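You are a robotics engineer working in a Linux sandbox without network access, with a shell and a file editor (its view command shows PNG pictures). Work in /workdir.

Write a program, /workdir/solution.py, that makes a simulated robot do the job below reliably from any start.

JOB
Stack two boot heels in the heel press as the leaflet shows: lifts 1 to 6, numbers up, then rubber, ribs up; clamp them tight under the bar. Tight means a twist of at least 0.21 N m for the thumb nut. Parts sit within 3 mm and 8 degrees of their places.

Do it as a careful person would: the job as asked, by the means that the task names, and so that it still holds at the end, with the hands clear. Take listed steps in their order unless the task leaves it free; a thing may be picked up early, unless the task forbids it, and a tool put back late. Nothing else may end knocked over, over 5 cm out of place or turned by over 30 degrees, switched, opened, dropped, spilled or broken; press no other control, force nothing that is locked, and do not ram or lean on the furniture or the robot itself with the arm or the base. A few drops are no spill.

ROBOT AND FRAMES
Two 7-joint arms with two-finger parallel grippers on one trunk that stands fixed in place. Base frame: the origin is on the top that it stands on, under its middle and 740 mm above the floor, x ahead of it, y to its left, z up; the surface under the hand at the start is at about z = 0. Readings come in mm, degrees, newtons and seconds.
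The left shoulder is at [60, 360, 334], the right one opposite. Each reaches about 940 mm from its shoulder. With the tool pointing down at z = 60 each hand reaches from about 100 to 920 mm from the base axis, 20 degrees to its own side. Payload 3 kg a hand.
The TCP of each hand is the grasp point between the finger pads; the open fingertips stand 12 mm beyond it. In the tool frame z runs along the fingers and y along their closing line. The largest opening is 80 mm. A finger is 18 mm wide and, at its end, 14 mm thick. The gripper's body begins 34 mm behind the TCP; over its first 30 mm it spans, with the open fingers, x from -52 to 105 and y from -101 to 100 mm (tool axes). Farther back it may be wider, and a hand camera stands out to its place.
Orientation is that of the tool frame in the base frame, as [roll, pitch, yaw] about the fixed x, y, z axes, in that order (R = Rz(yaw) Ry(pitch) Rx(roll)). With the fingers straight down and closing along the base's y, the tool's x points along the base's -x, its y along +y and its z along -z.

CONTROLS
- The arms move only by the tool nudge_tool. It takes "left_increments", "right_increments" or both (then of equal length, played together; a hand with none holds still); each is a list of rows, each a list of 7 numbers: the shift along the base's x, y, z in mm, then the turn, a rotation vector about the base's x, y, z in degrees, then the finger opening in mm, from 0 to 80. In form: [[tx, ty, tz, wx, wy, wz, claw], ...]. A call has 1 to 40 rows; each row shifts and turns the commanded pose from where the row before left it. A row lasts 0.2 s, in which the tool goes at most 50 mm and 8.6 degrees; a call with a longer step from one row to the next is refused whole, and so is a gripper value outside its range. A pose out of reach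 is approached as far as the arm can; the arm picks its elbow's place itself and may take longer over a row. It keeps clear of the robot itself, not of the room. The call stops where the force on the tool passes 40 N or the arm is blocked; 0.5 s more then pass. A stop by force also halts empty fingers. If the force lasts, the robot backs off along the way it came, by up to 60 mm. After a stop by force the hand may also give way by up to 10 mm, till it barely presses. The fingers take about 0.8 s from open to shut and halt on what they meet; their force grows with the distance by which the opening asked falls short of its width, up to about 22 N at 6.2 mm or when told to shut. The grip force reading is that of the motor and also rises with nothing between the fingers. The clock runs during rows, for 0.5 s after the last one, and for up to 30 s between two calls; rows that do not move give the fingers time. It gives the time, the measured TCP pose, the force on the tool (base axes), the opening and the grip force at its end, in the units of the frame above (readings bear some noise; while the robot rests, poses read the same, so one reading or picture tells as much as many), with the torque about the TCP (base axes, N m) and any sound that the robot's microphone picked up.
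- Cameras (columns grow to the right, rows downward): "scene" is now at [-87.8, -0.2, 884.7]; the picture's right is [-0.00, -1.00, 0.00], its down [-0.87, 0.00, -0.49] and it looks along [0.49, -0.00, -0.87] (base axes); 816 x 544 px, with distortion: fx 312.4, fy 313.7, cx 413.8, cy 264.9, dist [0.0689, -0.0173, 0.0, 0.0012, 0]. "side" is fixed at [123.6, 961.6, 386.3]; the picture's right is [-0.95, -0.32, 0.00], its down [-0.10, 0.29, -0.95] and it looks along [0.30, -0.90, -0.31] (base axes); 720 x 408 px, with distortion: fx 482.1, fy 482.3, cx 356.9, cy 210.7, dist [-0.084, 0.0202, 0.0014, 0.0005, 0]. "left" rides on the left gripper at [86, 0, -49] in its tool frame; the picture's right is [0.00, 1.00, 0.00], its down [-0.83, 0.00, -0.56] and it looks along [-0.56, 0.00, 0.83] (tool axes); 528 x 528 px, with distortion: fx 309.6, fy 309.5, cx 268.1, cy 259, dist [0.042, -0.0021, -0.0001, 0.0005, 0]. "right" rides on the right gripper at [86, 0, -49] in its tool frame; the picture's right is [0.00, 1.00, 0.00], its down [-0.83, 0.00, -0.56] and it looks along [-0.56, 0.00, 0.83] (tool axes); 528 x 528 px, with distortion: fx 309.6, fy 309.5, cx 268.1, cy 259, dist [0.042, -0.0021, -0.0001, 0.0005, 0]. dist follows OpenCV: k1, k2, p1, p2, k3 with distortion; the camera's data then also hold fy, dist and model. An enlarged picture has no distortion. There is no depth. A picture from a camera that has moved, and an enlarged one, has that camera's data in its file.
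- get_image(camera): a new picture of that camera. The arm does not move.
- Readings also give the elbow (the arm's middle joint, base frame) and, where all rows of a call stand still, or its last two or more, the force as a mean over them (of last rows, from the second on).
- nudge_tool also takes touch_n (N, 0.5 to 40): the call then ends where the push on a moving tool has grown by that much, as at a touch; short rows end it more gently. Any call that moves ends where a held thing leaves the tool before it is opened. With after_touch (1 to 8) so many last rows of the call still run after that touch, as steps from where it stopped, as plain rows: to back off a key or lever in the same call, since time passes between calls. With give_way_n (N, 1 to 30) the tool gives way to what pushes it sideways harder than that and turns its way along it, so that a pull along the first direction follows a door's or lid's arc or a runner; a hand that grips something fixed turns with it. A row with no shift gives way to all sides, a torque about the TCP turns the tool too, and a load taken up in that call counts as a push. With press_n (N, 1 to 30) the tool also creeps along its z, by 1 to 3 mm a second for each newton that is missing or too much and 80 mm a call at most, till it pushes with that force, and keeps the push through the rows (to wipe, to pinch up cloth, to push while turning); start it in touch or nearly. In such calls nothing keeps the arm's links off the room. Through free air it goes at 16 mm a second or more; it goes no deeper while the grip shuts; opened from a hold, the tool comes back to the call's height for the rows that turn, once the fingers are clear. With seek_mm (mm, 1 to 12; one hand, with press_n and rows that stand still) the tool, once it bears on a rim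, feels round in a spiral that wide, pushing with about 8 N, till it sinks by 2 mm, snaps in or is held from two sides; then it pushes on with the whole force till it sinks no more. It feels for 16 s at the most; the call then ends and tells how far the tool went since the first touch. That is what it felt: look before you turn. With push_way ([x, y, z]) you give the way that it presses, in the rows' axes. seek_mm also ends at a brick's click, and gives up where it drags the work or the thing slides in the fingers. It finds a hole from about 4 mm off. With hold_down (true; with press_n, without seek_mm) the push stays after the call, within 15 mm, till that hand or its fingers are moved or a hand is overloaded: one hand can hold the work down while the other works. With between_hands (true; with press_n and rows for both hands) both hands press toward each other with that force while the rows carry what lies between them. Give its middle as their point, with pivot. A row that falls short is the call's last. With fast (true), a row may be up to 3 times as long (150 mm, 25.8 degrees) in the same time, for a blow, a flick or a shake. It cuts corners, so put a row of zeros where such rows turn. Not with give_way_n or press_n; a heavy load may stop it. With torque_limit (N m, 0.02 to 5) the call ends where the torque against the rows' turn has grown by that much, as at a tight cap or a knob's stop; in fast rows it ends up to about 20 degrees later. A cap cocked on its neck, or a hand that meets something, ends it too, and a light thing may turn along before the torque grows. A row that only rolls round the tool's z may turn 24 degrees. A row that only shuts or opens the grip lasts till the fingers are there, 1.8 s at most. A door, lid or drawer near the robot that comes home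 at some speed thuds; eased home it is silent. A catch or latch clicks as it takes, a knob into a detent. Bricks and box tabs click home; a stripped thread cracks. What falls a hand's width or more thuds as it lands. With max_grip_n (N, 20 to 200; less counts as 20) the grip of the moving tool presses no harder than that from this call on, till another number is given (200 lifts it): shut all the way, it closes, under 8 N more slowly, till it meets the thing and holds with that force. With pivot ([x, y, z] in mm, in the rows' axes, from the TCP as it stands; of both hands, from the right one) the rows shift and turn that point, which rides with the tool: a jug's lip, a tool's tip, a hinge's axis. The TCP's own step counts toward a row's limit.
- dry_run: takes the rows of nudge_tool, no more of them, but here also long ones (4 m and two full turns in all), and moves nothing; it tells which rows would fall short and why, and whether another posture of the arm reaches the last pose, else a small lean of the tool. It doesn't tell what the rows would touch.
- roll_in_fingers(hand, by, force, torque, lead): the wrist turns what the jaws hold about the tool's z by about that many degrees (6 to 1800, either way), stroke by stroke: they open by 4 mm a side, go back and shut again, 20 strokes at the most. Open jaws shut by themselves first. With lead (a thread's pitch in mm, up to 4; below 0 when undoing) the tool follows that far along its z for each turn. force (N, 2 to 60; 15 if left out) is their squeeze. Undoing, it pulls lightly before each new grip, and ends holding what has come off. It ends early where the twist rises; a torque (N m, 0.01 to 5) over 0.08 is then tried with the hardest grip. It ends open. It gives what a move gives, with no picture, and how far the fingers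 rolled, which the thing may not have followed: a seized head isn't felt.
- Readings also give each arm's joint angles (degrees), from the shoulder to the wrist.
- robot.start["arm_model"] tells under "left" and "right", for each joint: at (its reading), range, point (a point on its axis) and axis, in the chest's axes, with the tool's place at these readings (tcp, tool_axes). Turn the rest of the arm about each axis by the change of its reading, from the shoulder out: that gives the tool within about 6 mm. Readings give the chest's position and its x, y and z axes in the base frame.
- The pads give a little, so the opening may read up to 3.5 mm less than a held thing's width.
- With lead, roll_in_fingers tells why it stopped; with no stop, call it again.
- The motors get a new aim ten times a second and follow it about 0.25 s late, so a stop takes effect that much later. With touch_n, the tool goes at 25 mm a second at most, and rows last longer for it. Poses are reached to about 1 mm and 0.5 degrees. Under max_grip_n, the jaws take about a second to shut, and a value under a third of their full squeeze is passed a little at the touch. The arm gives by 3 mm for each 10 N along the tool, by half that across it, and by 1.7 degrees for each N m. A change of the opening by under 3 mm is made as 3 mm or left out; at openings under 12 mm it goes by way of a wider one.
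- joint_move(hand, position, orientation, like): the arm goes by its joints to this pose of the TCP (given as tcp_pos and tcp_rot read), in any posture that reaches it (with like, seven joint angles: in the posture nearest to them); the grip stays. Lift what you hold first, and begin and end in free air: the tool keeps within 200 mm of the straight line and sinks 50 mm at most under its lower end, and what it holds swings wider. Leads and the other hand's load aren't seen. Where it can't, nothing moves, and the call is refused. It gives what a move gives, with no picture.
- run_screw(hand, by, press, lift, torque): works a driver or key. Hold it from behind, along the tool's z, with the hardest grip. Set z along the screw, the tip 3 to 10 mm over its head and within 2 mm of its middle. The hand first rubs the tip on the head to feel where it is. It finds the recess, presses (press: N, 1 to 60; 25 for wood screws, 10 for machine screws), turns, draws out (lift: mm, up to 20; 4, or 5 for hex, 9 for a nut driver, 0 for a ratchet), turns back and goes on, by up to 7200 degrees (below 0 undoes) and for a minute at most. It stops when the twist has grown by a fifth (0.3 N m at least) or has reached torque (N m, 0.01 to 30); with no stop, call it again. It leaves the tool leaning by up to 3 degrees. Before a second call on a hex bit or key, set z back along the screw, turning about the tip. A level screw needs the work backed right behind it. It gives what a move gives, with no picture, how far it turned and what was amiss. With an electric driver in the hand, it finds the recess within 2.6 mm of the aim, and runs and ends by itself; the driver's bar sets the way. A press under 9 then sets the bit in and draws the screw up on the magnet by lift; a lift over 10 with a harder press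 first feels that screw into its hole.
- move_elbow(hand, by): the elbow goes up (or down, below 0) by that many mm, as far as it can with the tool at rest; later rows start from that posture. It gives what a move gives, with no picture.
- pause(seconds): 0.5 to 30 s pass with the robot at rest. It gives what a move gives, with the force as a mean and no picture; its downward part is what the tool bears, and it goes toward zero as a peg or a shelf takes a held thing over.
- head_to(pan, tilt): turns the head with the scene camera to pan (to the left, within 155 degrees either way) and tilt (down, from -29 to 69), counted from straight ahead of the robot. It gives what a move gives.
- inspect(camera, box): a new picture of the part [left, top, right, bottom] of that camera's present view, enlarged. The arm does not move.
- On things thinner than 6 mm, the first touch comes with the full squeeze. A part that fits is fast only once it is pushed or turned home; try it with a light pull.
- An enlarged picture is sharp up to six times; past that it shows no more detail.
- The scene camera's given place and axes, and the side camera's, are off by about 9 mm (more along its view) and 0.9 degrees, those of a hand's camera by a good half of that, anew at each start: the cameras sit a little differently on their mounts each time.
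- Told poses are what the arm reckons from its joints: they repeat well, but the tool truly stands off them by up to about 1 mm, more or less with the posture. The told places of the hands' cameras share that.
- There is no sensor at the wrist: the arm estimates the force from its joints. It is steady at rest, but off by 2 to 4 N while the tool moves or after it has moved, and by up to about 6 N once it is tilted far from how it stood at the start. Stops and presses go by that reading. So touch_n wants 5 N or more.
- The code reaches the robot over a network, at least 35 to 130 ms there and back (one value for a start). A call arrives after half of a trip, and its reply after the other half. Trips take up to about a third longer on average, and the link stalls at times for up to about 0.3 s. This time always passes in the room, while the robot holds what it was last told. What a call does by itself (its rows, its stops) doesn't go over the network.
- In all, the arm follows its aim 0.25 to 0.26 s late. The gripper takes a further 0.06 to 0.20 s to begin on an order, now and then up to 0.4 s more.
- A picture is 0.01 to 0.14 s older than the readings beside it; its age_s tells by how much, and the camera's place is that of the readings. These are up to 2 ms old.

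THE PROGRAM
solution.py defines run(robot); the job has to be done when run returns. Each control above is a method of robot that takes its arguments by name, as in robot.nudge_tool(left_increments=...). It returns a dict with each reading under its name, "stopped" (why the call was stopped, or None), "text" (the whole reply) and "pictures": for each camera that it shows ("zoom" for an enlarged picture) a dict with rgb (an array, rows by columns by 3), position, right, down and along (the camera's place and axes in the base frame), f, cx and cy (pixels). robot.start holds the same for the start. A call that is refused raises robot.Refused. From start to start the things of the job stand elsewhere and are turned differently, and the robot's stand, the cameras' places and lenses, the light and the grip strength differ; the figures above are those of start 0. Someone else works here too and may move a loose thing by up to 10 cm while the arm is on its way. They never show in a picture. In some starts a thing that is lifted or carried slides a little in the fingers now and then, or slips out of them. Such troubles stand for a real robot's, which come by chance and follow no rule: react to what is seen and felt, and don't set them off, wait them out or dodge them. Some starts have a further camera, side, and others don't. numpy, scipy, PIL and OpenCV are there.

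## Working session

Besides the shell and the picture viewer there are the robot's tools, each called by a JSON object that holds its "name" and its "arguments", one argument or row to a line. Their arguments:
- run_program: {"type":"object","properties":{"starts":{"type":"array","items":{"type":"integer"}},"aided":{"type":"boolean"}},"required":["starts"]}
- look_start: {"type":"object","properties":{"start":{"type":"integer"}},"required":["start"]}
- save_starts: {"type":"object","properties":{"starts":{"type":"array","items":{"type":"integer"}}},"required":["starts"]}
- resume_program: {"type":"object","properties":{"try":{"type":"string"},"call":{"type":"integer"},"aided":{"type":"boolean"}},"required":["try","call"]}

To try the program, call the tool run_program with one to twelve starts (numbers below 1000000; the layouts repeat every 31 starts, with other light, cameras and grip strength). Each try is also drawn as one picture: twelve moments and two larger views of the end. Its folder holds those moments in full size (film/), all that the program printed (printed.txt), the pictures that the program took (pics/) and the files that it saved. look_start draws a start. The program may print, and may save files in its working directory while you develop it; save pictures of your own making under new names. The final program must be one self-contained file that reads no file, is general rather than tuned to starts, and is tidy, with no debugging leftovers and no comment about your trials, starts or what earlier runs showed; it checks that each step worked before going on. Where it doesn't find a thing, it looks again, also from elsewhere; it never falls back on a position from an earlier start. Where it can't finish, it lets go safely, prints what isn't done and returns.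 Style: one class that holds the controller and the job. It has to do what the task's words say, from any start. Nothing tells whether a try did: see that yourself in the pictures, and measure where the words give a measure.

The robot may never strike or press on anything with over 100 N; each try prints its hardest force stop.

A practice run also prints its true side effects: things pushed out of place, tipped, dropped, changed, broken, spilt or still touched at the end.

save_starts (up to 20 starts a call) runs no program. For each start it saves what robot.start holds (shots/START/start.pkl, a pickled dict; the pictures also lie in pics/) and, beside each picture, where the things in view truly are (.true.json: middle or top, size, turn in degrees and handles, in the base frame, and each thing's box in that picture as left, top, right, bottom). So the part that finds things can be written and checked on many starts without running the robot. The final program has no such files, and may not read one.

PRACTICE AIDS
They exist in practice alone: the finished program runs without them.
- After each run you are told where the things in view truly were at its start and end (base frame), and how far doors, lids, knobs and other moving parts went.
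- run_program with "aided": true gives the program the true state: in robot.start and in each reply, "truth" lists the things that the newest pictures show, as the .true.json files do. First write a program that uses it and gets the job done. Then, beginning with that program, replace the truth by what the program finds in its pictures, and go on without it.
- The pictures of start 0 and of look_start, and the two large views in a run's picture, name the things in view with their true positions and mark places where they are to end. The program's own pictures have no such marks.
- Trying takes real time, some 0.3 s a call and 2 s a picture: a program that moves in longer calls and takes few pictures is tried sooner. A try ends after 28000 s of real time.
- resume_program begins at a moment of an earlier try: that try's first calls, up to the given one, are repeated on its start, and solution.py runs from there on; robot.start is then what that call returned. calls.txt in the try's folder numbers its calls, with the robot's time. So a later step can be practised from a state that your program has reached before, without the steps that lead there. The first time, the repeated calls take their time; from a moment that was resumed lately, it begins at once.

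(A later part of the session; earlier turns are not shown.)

```bash
cd /workdir/dev; wc -l src/*.py; sed -n 1,300p src/a_head.py
```

```text
  559 src/a_head.py
 1242 src/b_job.py
   63 src/z_dev.py
 1864 total
"""Stacks two boot heels in the heel press and clamps them under the bar.

Lengths are in mm and angles in degrees; a pose is a 4 x 4 matrix. A thing's frame lies in the
middle of its underside, with y toward the round end of a heel.
"""
import re
from functools import cache
from itertools import count, islice, product
from types import SimpleNamespace as Record

import cv2
import numpy as np
from numpy.linalg import inv, norm
from scipy.optimize import least_squares
from scipy.sparse.csgraph import dijkstra
from scipy.spatial.distance import cdist
from scipy.spatial.transform import Rotation

UP = np.array([0.0, 0.0, 1.0])


# ---------------------------------------------------------------------------- geometry

def pose(shift=(0, 0, 0), turn=(0, 0, 0)):
    """The pose, or array of poses, with this shift and rotation vector."""
    shift, turn = np.broadcast_arrays(np.array(shift, float), np.array(turn, float))
    turns = Rotation.from_rotvec(np.array(turn).reshape(-1, 3), degrees=True)
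    result = np.tile(np.eye(4), shift.shape[:-1] + (1, 1))
    result[..., :3, :3] = turns.as_matrix().reshape(shift.shape + (3,))
    result[..., :3, 3] = shift
    return result


def turn_of(frame):
    return Rotation.from_matrix(frame[..., :3, :3]).as_rotvec(degrees=True)


def near(first, second, distance, angle):
    """Whether two poses are no more than this distance and angle apart."""
    between = inv(first) @ second
    return norm(between[:3, 3]) <= distance and norm(turn_of(between)) <= angle


def raised(frame, height):
    return pose(height * UP) @ frame


def twisted(frame, angle):
    """A pose turned about the upright through its origin."""
    return pose(frame[:3, 3], angle * UP) @ pose(-frame[:3, 3]) @ frame


def levelled(frame):
    """The nearest pose that lies flat on the table."""
    yaw = np.arctan2(frame[1, 0] - frame[0, 1], frame[0, 0] + frame[1, 1])
    return pose(frame[:3, 3] * (1, 1, 0), np.degrees(yaw) * UP)


def carry(frame, points):
    """Points given in a frame, as seen from outside it."""
    return points @ np.swapaxes(frame[..., :3, :3], -1, -2) + frame[..., None, :3, 3]


def grid(*ranges):
    """All combinations of values; each range is (half span, step), or 0 for none."""
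    values = [np.arange(-r[0], r[0] + r[1] / 2, r[1]) if r else [0.0] for r in ranges]
    return np.stack(np.meshgrid(*values), -1).reshape(-1, len(ranges))


def scattered(frames, favourite, spacing, number=5):
    """Up to so many of the poses, well apart, those nearest to a favourite point first."""
    chosen = []
    for frame in sorted(frames, key=lambda frame: norm(frame[:3, 3] - favourite)):
        if len(chosen) < number and all(norm(frame - other) > spacing for other in chosen):
            chosen.append(frame)
    return chosen


def box(centre, half, rounding=0.0, frame=np.eye(4), skin=0.0):
    """A box whose upright edges are rounded, with a skin round it that is to stay free."""
    return Record(frame=frame @ pose(centre), half=np.array(half, float), rounding=rounding, skin=skin)


def gaps(boxes, centres, radii):
    """The least distance from spheres (centres: ... x n x 3) to the boxes."""
    least = np.full(centres.shape[:-2], np.inf)
    for solid in boxes:
        beyond = abs(carry(inv(solid.frame), centres)) - solid.half
        aside = norm(np.maximum(beyond[..., :2] + solid.rounding, 0), axis=-1) - solid.rounding
        distance = np.hypot(np.maximum(aside, 0), np.maximum(beyond[..., 2], 0)) - radii
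        least = np.minimum(least, distance.min(-1) - solid.skin)
    return least


def trace(corners, spacing, closed=True):
    """Evenly spaced points along a polygon, each with its direction (n x 2 x 3)."""
    corners = np.array([*corners, corners[0]] if closed else corners, float)
    sides = np.diff(corners, axis=0)
    ends = np.cumsum(norm(sides, axis=1))
    number = round(ends[-1] / spacing)
    along = (np.arange(number) + 0.5) * ends[-1] / number
    side = np.searchsorted(ends, along)
    directions = sides[side] / norm(sides[side], axis=1, keepdims=True)
    return np.stack([corners[side + 1] - directions * (ends[side] - along)[:, None], directions], 1)


def circle(x, y, z, radius):
    angles = np.radians(np.arange(0, 360, 5))
    return [(x + radius * np.cos(a), y + radius * np.sin(a), z) for a in angles]


def rectangle(length, width, z=0):
    return [(x * length / 2, y * width / 2, z) for x, y in ((1, -1), (1, 1), (-1, 1), (-1, -1))]


def heel_outline(width, length):
    angles = np.radians(np.arange(0, 181, 3))
    arc = [(width / 2 * np.cos(a), length * (0.515 * np.sin(a) - 0.015), 0) for a in angles]
    return np.array([(0.48 * width, -length / 2, 0), *arc, (-0.48 * width, -length / 2, 0)])


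# ---------------------------------------------------------------------------- the things

PLATE_TOP, PIN_TOP, STUD_TOP = 14.0, 61.0, 89.0
HEEL_X, FLAT_EDGE_Y, PIN_X, PIN_INSET = 42.0, -26.0, 12.0, 13.0
STUD_X, STUD_Y, NUT_HUB = 98.0, -6.0, 4.0
LEAFLET_SLOPE = 59.0
HEEL = ["lift 1", "lift 2", "lift 3", "lift 4", "lift 5", "lift 6", "rubber"]
NO_EDGES = np.zeros((0, 2, 3))


def shape(size, rim=NO_EDGES, holes=(), lines=NO_EDGES, colour=None):
    """A thing's size and edges: its lower rim, the holes in its top and its printed lines."""
    holes = [trace(circle(x, y, size[2], radius), radius / 2) for x, y, radius in holes]
    return Record(size=np.array(size, float), rim=rim, holes=np.concatenate([NO_EDGES, *holes]),
                  lines=lines, colour=colour)


def heel_shape(level):
    width, length, rubber = 58 - 2.6 * level, 62 - 3.0 * level, HEEL[level] == "rubber"
    holes = [(side * PIN_X, PIN_INSET - length / 2, 2.6) for side in (-1, 1)]
    return shape((width, length, 5 if rubber else 7), trace(heel_outline(width, length), 2), holes,
                 colour="black" if rubber else ("brown", "tan")[level % 2])


def press_shape():
    """The plate, and both sides of its white outlines, each with the white on its left."""
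    lines = []
    for side in (-1, 1):
        middle = (side * HEEL_X, FLAT_EDGE_Y + 31, PLATE_TOP)
        lines.append(trace(heel_outline(59.8, 63.8) + middle, 4))
        lines.append(trace(heel_outline(56.2, 60.2)[::-1] + middle, 4))
    return shape((232, 96, PLATE_TOP), trace(rectangle(231.7, 95.7, 2), 3), lines=np.concatenate(lines))


def leaflet_shape():
    """The frames round the leaflet's pictures, on a page that leans back."""
    rules = [((x, 7, 0), (x, 266, 0)) for x in np.linspace(-201.3, 201.3, 5)]
    rules += [((-201, y, 0), (201, y, 0)) for y in np.linspace(7.2, 266.3, 4)]
    lines = np.concatenate([trace(rule, 18, closed=False) for rule in rules])
    return shape((420, 297, 0), lines=lines @ pose(turn=(LEAFLET_SLOPE, 0, 0))[:3, :3].T)


SHAPES = {kind: heel_shape(level) for level, kind in enumerate(HEEL)} | {
    "bar": shape((228, 34, 12), trace(rectangle(228, 34), 3), [(-STUD_X, 0, 5), (STUD_X, 0, 5)]),
    "nut": shape((30, 30, 14), trace(circle(0, 0, NUT_HUB, 14.6), 1.5), [(0, 0, 4.3)], colour="yellow"),
    "press": press_shape(),
    "leaflet": leaflet_shape(),
}
TONES = {"brown": (-1.0, 0.35, 0.27), "tan": (-0.3, 0.25, 0.41), "black": (-1.43, 0.0, 0.0),
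         "yellow": (-0.45, 0.27, 1.12)}
RIM, CREASE, HOLE, LINE = range(4)


def edges(kind, eye):
    """The edges of a thing that show from a point in its frame, and the sort of each."""
    model = SHAPES[kind]
    top = model.rim.copy()
    top[:, 0, 2] = model.size[2]
    facing = (np.cross(top[:, 1], UP) * (eye - top[:, 0])).sum(1) > 0
    groups = [np.where(facing[:, None, None], model.rim, top), top[facing], model.holes, model.lines]
    return np.concatenate(groups), np.repeat([RIM, CREASE, HOLE, LINE], [len(g) for g in groups])


def askew(thing):
    """Whether some of a part's underside is clearly off the table."""
    return carry(thing.frame, SHAPES[thing.kind].rim[:, 0] * (1, 1, 0))[:, 2].max() > 4


def body(kind, frame):
    """The box round a loose thing."""
    half = SHAPES[kind].size / 2
    return box(half * UP, half, half[0] if kind == "nut" else 2, frame)


# ---------------------------------------------------------------------------- the arms

HANDS = ("left", "right")
OTHER = {"left": "right", "right": "left"}
MIRROR = {"left": np.diag([1.0, -1, 1, 1]), "right": np.eye(4)}
SHOULDER = (60, -360, 334)
LINKS = [pose((a, 0, 0), (twist, 0, 0)) @ pose((0, 0, d)) for a, twist, d in (
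    (0, 0, 0), (0, -90, 0), (0, 90, 316), (82.5, 90, 0), (-82.5, -90, 384), (0, 90, 0), (88, 90, 0))]
TOOL_LENGTH = 207
JOINT_SIGN = np.array([1, 1, 1, -1, 1, -1, 1])
JOINT_ZERO = np.array([0, 0, 0, 0, 0, 180, 180])
JOINT_LOW = np.array([-164, -99, -164, 6, -164, -33, -209]) + 4
JOINT_HIGH = np.array([164, 99, 164, 174, 164, 179, 119]) - 4
ARM_BASES = [box((60, y, 0), (88, 88, 144), 88, skin=12) for y in (-355, 355)]
PARKED = np.array([(turn, -12, -60 - turn, 130, 0, 62, -20.0) for turn in (-80, -35, 10, -125)])


def beads(link, first, last, radius, number=1):
    return [(link, *centre, radius) for centre in np.linspace(first, last, number)]


ARM_SPHERES = np.array(
    beads(0, (0, 0, -290), (0, 0, -290), 76) + beads(0, (0, 0, -190), (0, 0, -40), 58, 5)
    + beads(1, (0, 0, -70), (0, 0, 70), 60, 4) + beads(1, (0, -70, 0), (0, -200, 0), 58, 4)
    + beads(2, (0, 0, -90), (50, 0, -30), 58, 2)
    + beads(3, (0, 0, -55), (0, 0, 55), 58, 3) + beads(3, (-60, 50, 0), (-82, 170, 0), 58, 4)
    + beads(4, (0, 65, -160), (0, 90, -60), 36, 4) + beads(4, (0, 0, 0), (0, 80, 0), 50, 3)
    + beads(5, (88, -35, 0), (88, 35, 0), 46, 3) + beads(5, (44, 0, 0), (44, 0, 0), 46))
HAND_SPHERES = np.array(
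    beads(7, (0, 0, -130), (0, 0, -130), 46) + beads(7, (-58, 0, -125), (-58, 0, -125), 30)
    + beads(7, (0, -74, -78), (0, 74, -78), 31, 7)
    + [bead for x in (-1, 1) for bead in beads(7, (9 * x, -86, -60), (9 * x, 86, -60), 17, 11)
       + beads(7, (10 * x, -91, -44), (10 * x, 91, -44), 11, 16)]
    + [bead for x in (-32, -47) for bead in beads(7, (x, -18, -52), (x, 18, -52), 8, 4)]
    + beads(7, (96, 0, -65), (96, 0, -65), 18) + beads(7, (35, 0, -85), (66, 0, -74), 12, 2))
WRIST_SPHERES = HAND_SPHERES[:, 4] > 17
FINGER_SPHERES = np.array([(7, x, 7.5, z, 7.5) for x in (-2, 2) for z in (4.5, -4)]
                          + [(7, 0, 11, -12, 10), (7, 0, 15, -22, 12), (7, 0, 15, -30, 12)])


def gripper_spheres(opening):
    finger = FINGER_SPHERES + (0, 0, opening / 2, 0, 0)
    return np.r_[HAND_SPHERES, finger, finger * (1, 1, -1, 1, 1)]


def link_step(index, angles):
    """A link's frame, seen from the link before it, at these angles about its own z."""
    return LINKS[index] @ pose(turn=np.multiply.outer(angles, UP))


def link_frames(joints):
    """The right arm's seven link frames and its tool frame; the left arm is its mirror image."""
    frames = [pose(SHOULDER)]
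    for index, angles in enumerate((joints * JOINT_SIGN + JOINT_ZERO).T):
        frames.append(frames[-1] @ link_step(index, angles))
    return np.stack(frames[1:] + [frames[-1] @ pose(TOOL_LENGTH * UP)], -3)


def tool_at(hand, joints):
    return MIRROR[hand] @ link_frames(joints)[..., 7, :, :] @ MIRROR[hand]


def arm_spheres(hand, joints, spheres):
    """Where spheres that ride on the links stand at these joint angles."""
    frames = link_frames(joints)[..., spheres[:, 0].astype(int), :3, :]
    centres = np.einsum("...nij,nj->...ni", frames[..., :3], spheres[:, 1:4]) + frames[..., 3]
    return centres @ MIRROR[hand][:3, :3]


def solve_joints(hand, tool):
    """Postures some degrees apart that put the tool at a pose, found by sweeping the last joint."""
    flange = inv(pose(SHOULDER)) @ MIRROR[hand] @ tool @ MIRROR[hand] @ pose(-TOOL_LENGTH * UP)
    seventh, branch = grid((180, 0.75), (1, 2)).T
    wrist = flange @ inv(link_step(6, seventh))
    shoulder = inv(wrist)[:, :3, 3]
    bends = np.arange(-180.0, -27)
    forearm = inv(LINKS[2] @ link_step(3, bends) @ LINKS[4])[:, :3, 3]
    fourth, across, along = (np.interp(norm(shoulder, axis=1), norm(forearm, axis=1), values, 0, 0)
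                             for values in (bends, forearm[:, 0], forearm[:, 2]))
    cosine = along / np.hypot(*shoulder[:, :2].T)
    sixth = np.degrees(np.arctan2(*shoulder[:, :2].T) + branch * np.arccos(np.clip(cosine, -1, 1)))
    x, y, _ = carry(link_step(5, sixth), shoulder[:, None])[:, 0].T * across
    fifth = np.degrees(np.arctan2(-y, x))
    upper = wrist @ inv(link_step(3, fourth) @ link_step(4, fifth) @ link_step(5, sixth))
    angles = np.c_[Rotation.from_matrix(upper[:, :3, :3]).as_euler("ZYZ", degrees=True),
                   fourth, fifth, sixth, seventh][abs(cosine) < 1]
    angles = np.r_[angles, angles * (1, -1, 1, 1, 1, 1, 1) + (180, 0, 180, 0, 0, 0, 0)]
    joints = ((angles - JOINT_ZERO) * JOINT_SIGN - JOINT_LOW) % 360 + JOINT_LOW
    joints = joints[(joints < JOINT_HIGH).all(1)]
    return joints[np.unique(joints[:, ::2] // 14, axis=0, return_index=True)[1]]


# ---------------------------------------------------------------------------- pictures

def project(shot, points):
    """Pixels of points in a picture, and the mm that a pixel spans at each."""
    seen = carry(inv(shot.eye), points)
    depth = np.maximum(seen[..., 2:], 1)
    return seen[..., :2] / depth * shot.focal + shot.centre, depth[..., 0] / shot.focal


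def project_edges(shot, frame, lines):
    """Pixels of edge points, the edges' normals there (to their right), and mm per pixel."""
    points, directions = np.moveaxis(lines, -2, 0)
    pixels, scale = project(shot, carry(frame, points))
```

```bash
cd /workdir/dev; sed -n 300,560p src/a_head.py
```

```text
    pixels, scale = project(shot, carry(frame, points))
    along = project(shot, carry(frame, points + 0.5 * directions))[0] - pixels
    along /= norm(along, axis=-1, keepdims=True) + 1e-9
    return pixels, along[..., ::-1] * (-1, 1), scale


def sample(image, pixels):
    """The image's values at a table of pixels."""
    return cv2.remap(image, pixels.astype(np.float32), None, cv2.INTER_LINEAR,
                     borderMode=cv2.BORDER_REPLICATE)


def slopes(image, blur):
    smooth = cv2.GaussianBlur(image, None, blur)
    return [cv2.Sobel(smooth, -1, *order, scale=1 / 8) for order in ((1, 0), (0, 1))]


def visible(shot, points, blockers=()):
    """Which points lie in the picture with neither an arm nor a box in front of them."""
    pixels, _ = project(shot, points)
    shown = ((pixels > 4) & (pixels < np.array(shot.image.shape[1::-1]) - 5)).all(1)
    eye = shot.eye[:3, 3]
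    rays = points - eye
    centres, radii = shot.spheres[:, :3] - eye, shot.spheres[:, 3]
    share = np.clip(rays @ centres.T / (rays ** 2).sum(1, keepdims=True), 0, 1)
    shown &= (norm(share[..., None] * rays[:, None] - centres, axis=2) > radii).all(1)
    for solid in blockers:
        start = carry(inv(solid.frame), eye[None])
        walls = np.array([-1, 1])[:, None, None] * (solid.half + 1.5)
        crossings = (walls - start) / (rays @ solid.frame[:3, :3] + 1e-9)
        enter, leave = crossings.min(0).max(1), crossings.max(0).min(1)
        shown &= (enter > leave) | (enter > 1) | (leave < 0)
    return shown


def edge_field(shot, point, step):
    """The run of the picture's edges, blurred to suit a search in steps of some mm round a point."""
    blur = max(1.0, 0.4 * step / project(shot, point[None])[1][0])
    dx, dy = slopes(np.log(shot.image + 20), blur)
    strength = (dx ** 2 + dy ** 2).sum(2) + (0.04 / blur) ** 2
    field = np.dstack([(dx ** 2 - dy ** 2).sum(2), (2 * dx * dy).sum(2)]) / strength[..., None]
    field[[0, -1]] = field[:, [0, -1]] = 0
    return field


def alignment(field, pixels, normals):
    """How well each row of edge points runs along the picture's edges."""
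    found, (nx, ny) = sample(field, pixels), np.moveaxis(normals, -1, 0)
    return (found[..., 0] * (nx ** 2 - ny ** 2) + found[..., 1] * 2 * nx * ny).mean(1)


def upper_edges(kind, most):
    """At most so many points of the edges on a thing's top."""
    lines = edges(kind, 1000 * UP)[0]
    return lines[::1 + len(lines) // most]


def search(shot, kind, candidates, step):
    """The candidate pose at which a thing's upper edges suit the picture best."""
    field = edge_field(shot, candidates[len(candidates) // 2, :3, 3], step)
    scores = [alignment(field, *project_edges(shot, some, upper_edges(kind, 130))[:2])
              for some in np.array_split(candidates, 1 + len(candidates) // 2000)]
    return candidates[np.concatenate(scores).argmax()]


def edges_near(shot, frame, lines, sorts, reach):
    """For each of a thing's edge points: the picture's edges across it (offsets in mm and
    strengths), how fast a shift or turn of the thing moves it that way, and a pixel's size."""
    pixels, normals, scale = project_edges(shot, frame, lines)
    steps = np.linspace(-reach, reach, 61)
    spots = pixels[:, None] + (steps / scale[:, None])[..., None] * normals[:, None]
    dx, dy = (sample(slope, spots) for slope in shot.slopes)
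    across = dx * normals[:, None, :1] + dy * normals[:, None, 1:]
    rise = (across ** 2).sum(2)
    before, here, after = rise[:, :-2], rise[:, 1:-1], rise[:, 2:]
    peak = (here > before) & (here >= after)
    peak &= (sorts != LINE)[:, None] | (across[:, 1:-1].sum(2) < 0)
    parallel = (rise / ((dx ** 2 + dy ** 2).sum(2) + 1e-9))[:, 1:-1] ** 3
    faint = (0.012 * (sample(shot.image, spots).mean((1, 2)) + 60)) ** 2
    strength = peak * parallel * here / (here + faint[:, None] + 0.1 * here.max(1, keepdims=True))
    bend = np.minimum(before - 2 * here + after, -1e-9)
    offsets = steps[1:-1] + peak * (before - after) / (2 * bend) * (steps[1] - steps[0])
    nudged = frame @ pose(0.05 * np.eye(6)[:, :3], 0.05 * np.eye(6)[:, 3:])
    moved = project(shot, carry(nudged, lines[:, 0]))[0] - pixels
    return offsets, strength, ((moved * normals).sum(2) * scale / 0.05).T, scale[:, None]


def fit(shot, kind, guess, spread, blockers=(), reach=3.0):
    """Fits a thing's edges to a picture, from a guess that may be off by spread along and about
    its axes. Gives its pose, the share of its outline in sight, and how much of that and of
    its holes the picture bears out."""
    firmness, change = (np.array(spread) + 1e-6) ** -2, np.zeros(6)
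    for width in (reach, reach / 2, 0.8, 0.5):
        frame = guess @ pose(change[:3], change[3:])
        lines, sorts = edges(kind, carry(inv(frame), shot.eye[None, :3, 3]))
        shown = visible(shot, carry(frame, lines[:, 0]), blockers)
        outline = (sorts == RIM) | (sorts == LINE)
        if not shown[outline].any():
            return Record(kind=kind, frame=guess, seen=0.0, match=0.0, holes=0.0)
        offsets, strength, rates, scale = edges_near(shot, frame, lines[shown], sorts[shown],
                                                     2 * width + 1)
        step = np.zeros(6)
        for tolerance in np.maximum(np.geomspace(width, width / 2, 6)[:, None, None], 0.7 * scale):
            belief = strength * np.exp(-0.5 * ((offsets - rates @ step[:, None]) / tolerance) ** 2)
            total = belief.sum(1) + 1e-9
            weighted = rates.T * total / (total + 0.15) / (0.5 + tolerance[:, 0]) ** 2
            step = np.linalg.solve(weighted @ rates + np.diag(firmness),
                                   weighted @ ((belief * offsets).sum(1) / total) - firmness * change)
        change += step
    matched = ((abs(offsets - rates @ step[:, None]) < 0.35 + 0.7 * scale) & (strength > 0.25)).any(1)
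    holes = matched[sorts[shown] == HOLE]
    return Record(kind=kind, frame=guess @ pose(change[:3], change[3:]), seen=shown[outline].mean(),
                  match=matched[outline[shown]].mean(), holes=holes.sum() / max(1, len(holes)))


def merit(found):
    return found.match + found.holes / 2


def around(frame, x=0, y=0, z=0, roll=0, pitch=0, yaw=0):
    """Poses round a frame; each range along or about its axes is (half span, step)."""
    offsets = grid(x, y, z, roll, pitch, yaw)
    return frame @ pose(offsets[:, :3], offsets[:, 3:])


def coloured_spots(shot, centre, span, blockers):
    """Middles of the patches on the table that are clearly redder or darker than it is."""
    side = np.arange(-span, span + 1, 2.0)
    points = np.dstack([*np.meshgrid(side + centre[0], side + centre[1]), np.full([len(side)] * 2, 8)])
    pixels = project(shot, points)[0]
    inside = ((pixels > 0) & (pixels < shot.image.shape[1::-1])).all(2)
    if not inside.any():
        return []
    tones = np.log(sample(cv2.GaussianBlur(shot.image, None, 1.5), pixels) + 5)
    lit = inside & (tones.mean(2) >= np.median(tones.mean(2)[inside]))
    tones -= np.median(tones[lit], 0)
    patches = inside & ((tones[..., 0] - tones[..., 2] > 0.25) | (tones.max(2) < -0.8))
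    patches = cv2.morphologyEx(patches.astype(np.uint8), cv2.MORPH_CLOSE, np.ones((4, 4)))
    depth = cv2.GaussianBlur(cv2.distanceTransform(patches, cv2.DIST_L2, 5) * 2, None, 1.5)
    peaks = points[(depth == cv2.dilate(depth, np.ones((21, 21)))) & (depth > 9) & (depth < 36)]
    return peaks[visible(shot, peaks, blockers)] * (1, 1, 0)


def colour_of(shot, centre, radius):
    """The name of a round patch's tone: its lightness, redness and yellowness against the table."""
    rings = np.array([circle(*centre, radius * share) for share in (0.6, 0.8, 1)]
                     + [circle(*centre, distance) for distance in (38, 44, 50)])
    tones = np.log(sample(shot.image, project(shot, rings)[0]) + 5).reshape(2, -1, 3)
    lit = tones[1][tones[1].mean(1) >= np.median(tones[1].mean(1))]
    red, green, blue = np.median(tones[0], 0) - np.median(lit, 0)
    misses = {name: norm(np.subtract((green, red - green, green - blue), tone) * (0.4, 2, 1))
              for name, tone in TONES.items()}
    return min(misses, key=misses.get) if min(misses.values()) < 0.45 else "other"


def likeness(shot, colour):
    """How much each pixel looks like a part of this colour."""
    tones = np.log(cv2.GaussianBlur(shot.image, None, 1.5) + 5)
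    lit = tones[tones[..., 2] >= np.percentile(tones[..., 2], 85)]
    red, green, blue = np.moveaxis(tones - np.median(lit, 0), -1, 0)
    misses = (np.dstack([green, red - green, green - blue]) - TONES[colour]) * (0.4, 2, 1)
    return np.exp(-(misses ** 2).sum(2) / 0.4 ** 2).astype(np.float32)


def has_colour(shot, kind, frame):
    """Whether the top of a thing at this pose is nearer to its own colour than to another part's."""
    model = SHAPES[kind]
    pixels = project(shot, carry(frame, model.rim[None, :, 0] * (0.75, 0.75, 0) + model.size * UP))[0]
    return model.colour in (None, max(TONES, key=lambda colour: np.median(sample(likeness(shot, colour), pixels))))


def evidence(shot, colour, known):
    """The likeness, but no more than even odds where an arm or a known box may account for it."""
    ceiling = np.ones(shot.image.shape[:2], np.float32)
    for solid in known:
        corners = project(shot, carry(solid.frame, grid(*[(half + 1, 2 * half + 2) for half in solid.half])))[0]
        cv2.fillConvexPoly(ceiling, cv2.convexHull(corners.clip(-9000, 9000).astype(np.int32)), 0.45)
    for pixel, scale, radius in zip(*project(shot, shot.spheres[:, :3]), shot.spheres[:, 3]):
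        if scale * shot.focal > 30:
            cv2.circle(ceiling, pixel.clip(-9000, 9000).astype(int).tolist(), int(radius / scale), 0.3, -1)
    result = np.minimum(likeness(shot, colour), ceiling)
    result[[0, -1]] = result[:, [0, -1]] = 0.3
    return result


def stray_seeds(shots, maps, kind, centre, known, random):
    """Clouds of poses, one for each of the likeliest places of a fallen part near a centre."""
    if kind == "bar":
        for shot in shots:
            flat = search(shot, kind, around(pose(centre), (120, 6), (120, 6), yaw=(88, 4)), 6)
            shifts = np.outer(random.uniform(0, 60, 3000), (shot.eye - flat)[:3, 3] / shot.eye[2, 3])
            yield pose(shifts) @ flat @ pose(random.normal(0, (12, 4, 1), (3000, 3)), random.normal(0, (8, 14, 3), (3000, 3)))
        return
    points = grid((140, 5), (140, 5), (30, 5)) + centre + 33 * UP
    votes = 1.0 * (gaps(known, points[:, None], 0) > 1)
    for shot, image in zip(shots, maps):
        smooth = cv2.GaussianBlur(image, None, 7 / project(shot, centre[None])[1][0])
        votes *= sample(smooth, project(shot, points.reshape(57, -1, 3))[0]).ravel()
    for _ in range(4):
        peak = points[votes.argmax()]
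        votes[norm(points - peak, axis=1) < 30] = 0
        turns = Rotation.random(3000, random_state=random).as_rotvec(degrees=True)
        yield pose(random.normal(peak, 5, (3000, 3)), turns) @ pose(-SHAPES[kind].size * UP / 2)


def resemblance(shot, field, colours, kind, frames, step):
    """How well a part, seen from whichever side, suits a picture's edges and colours at many poses."""
    def on_face(lines, upper):
        return lines * ((1, 1, 0), (1, 1, 1)) + np.where(upper, height, floor)[..., None, None] * (UP, 0 * UP)

    model = SHAPES[kind]
    rim, height, floor = model.rim[::len(model.rim) // 28], model.size[2], model.rim[0, 0, 2]
    eye = carry(inv(frames), shot.eye[None, :3, 3])
    above = eye[..., 2] > (floor + height) / 2
    facing = (np.cross(rim[:, 1], UP) * (eye - rim[:, 0])).sum(2) > 0
    outline, normals, scale = project_edges(shot, frames, on_face(rim, facing != above))
    face = project_edges(shot, frames, on_face(upper_edges(kind, 50), above))
    scores = (alignment(field, outline, normals) + alignment(field, *face[:2])) / 2
    if colours is not None:
        outward = normals * (np.where(above, 1, -1) / scale)[..., None]
        inside = np.c_[sample(colours, outline - 2 * outward),
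                       sample(colours, (outline + outline.mean(1, keepdims=True)) / 2)]
        scores += inside.mean(1) - sample(colours, outline + (1 + step) * outward).mean(1)
    return scores


def stray_poses(shots, kind, centre, known, random):
    """The likeliest poses of a part that lies anyhow near a centre: clouds of poses, each drawn
    round the best of the cloud before it, close in on what the pictures show."""
    model, steps, found = SHAPES[kind], (8, 6, 5, 4, 3, 2, 2, 1.5, 1, 1), []
    maps = [model.colour and evidence(shot, model.colour, known) for shot in shots]
    fields = {step: [edge_field(shot, centre, step) for shot in shots] for step in steps}
    for frames in stray_seeds(shots, maps, kind, centre, known, random):
        for step in steps:
            frames = frames[(frames[:, 2, 2] > -0.1) & (carry(frames, model.rim[::9, 0])[..., 2].min(1) > -4)]
            scores = sum(resemblance(*view, kind, frames, step) for view in zip(shots, fields[step], maps))
            best = frames[scores.argsort()[::-1][:10 * int(step) + 10]]
            jolts = random.normal(0, step, (2000, 6)) * random.random((2000, 1))
            jolts[:150 * int(step - 1), 5] *= 15
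            frames = random.choice(best, 2000) @ pose(jolts[:, :3] / 2, jolts[:, 3:] * 120 / model.size[0])
        found.append((scores.max() / len(shots), best[0]))
    say("stray", kind, *[f"{s:.2f}@{f[:3, 3].round()}" for s, f in found]) #DEV
    return [frame for _, frame in sorted(found, key=lambda item: -item[0])]


def turned_over(kind):
    """The pose, in a part's frame, in which it fills the same space with its other face up."""
    return pose(SHAPES[kind].size[2] * UP, (0, 180, 0))


def face_down(shot, found):
    """Whether a lift shows no number, or a rubber no ribs."""
    if found.kind not in HEEL:
        return False
    x, y = np.meshgrid(np.arange(-8, 8.1, 0.4), np.arange(-4, 15.1, 0.4))
    points = carry(found.frame, np.dstack([x, y, np.full(x.shape, SHAPES[found.kind].size[2])]))
    patch = np.log(sample(shot.image, project(shot, points)[0]).mean(2) + 5)
    patch, least = (patch.mean(1, keepdims=True), 0.018) if found.kind == "rubber" else (patch, 0.07)
    say("face", found.kind, (cv2.GaussianBlur(patch, None, 1) - cv2.GaussianBlur(patch, None, 6)).std() * 100.0) #DEV
    return (cv2.GaussianBlur(patch, None, 1) - cv2.GaussianBlur(patch, None, 6)).std() < least
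```

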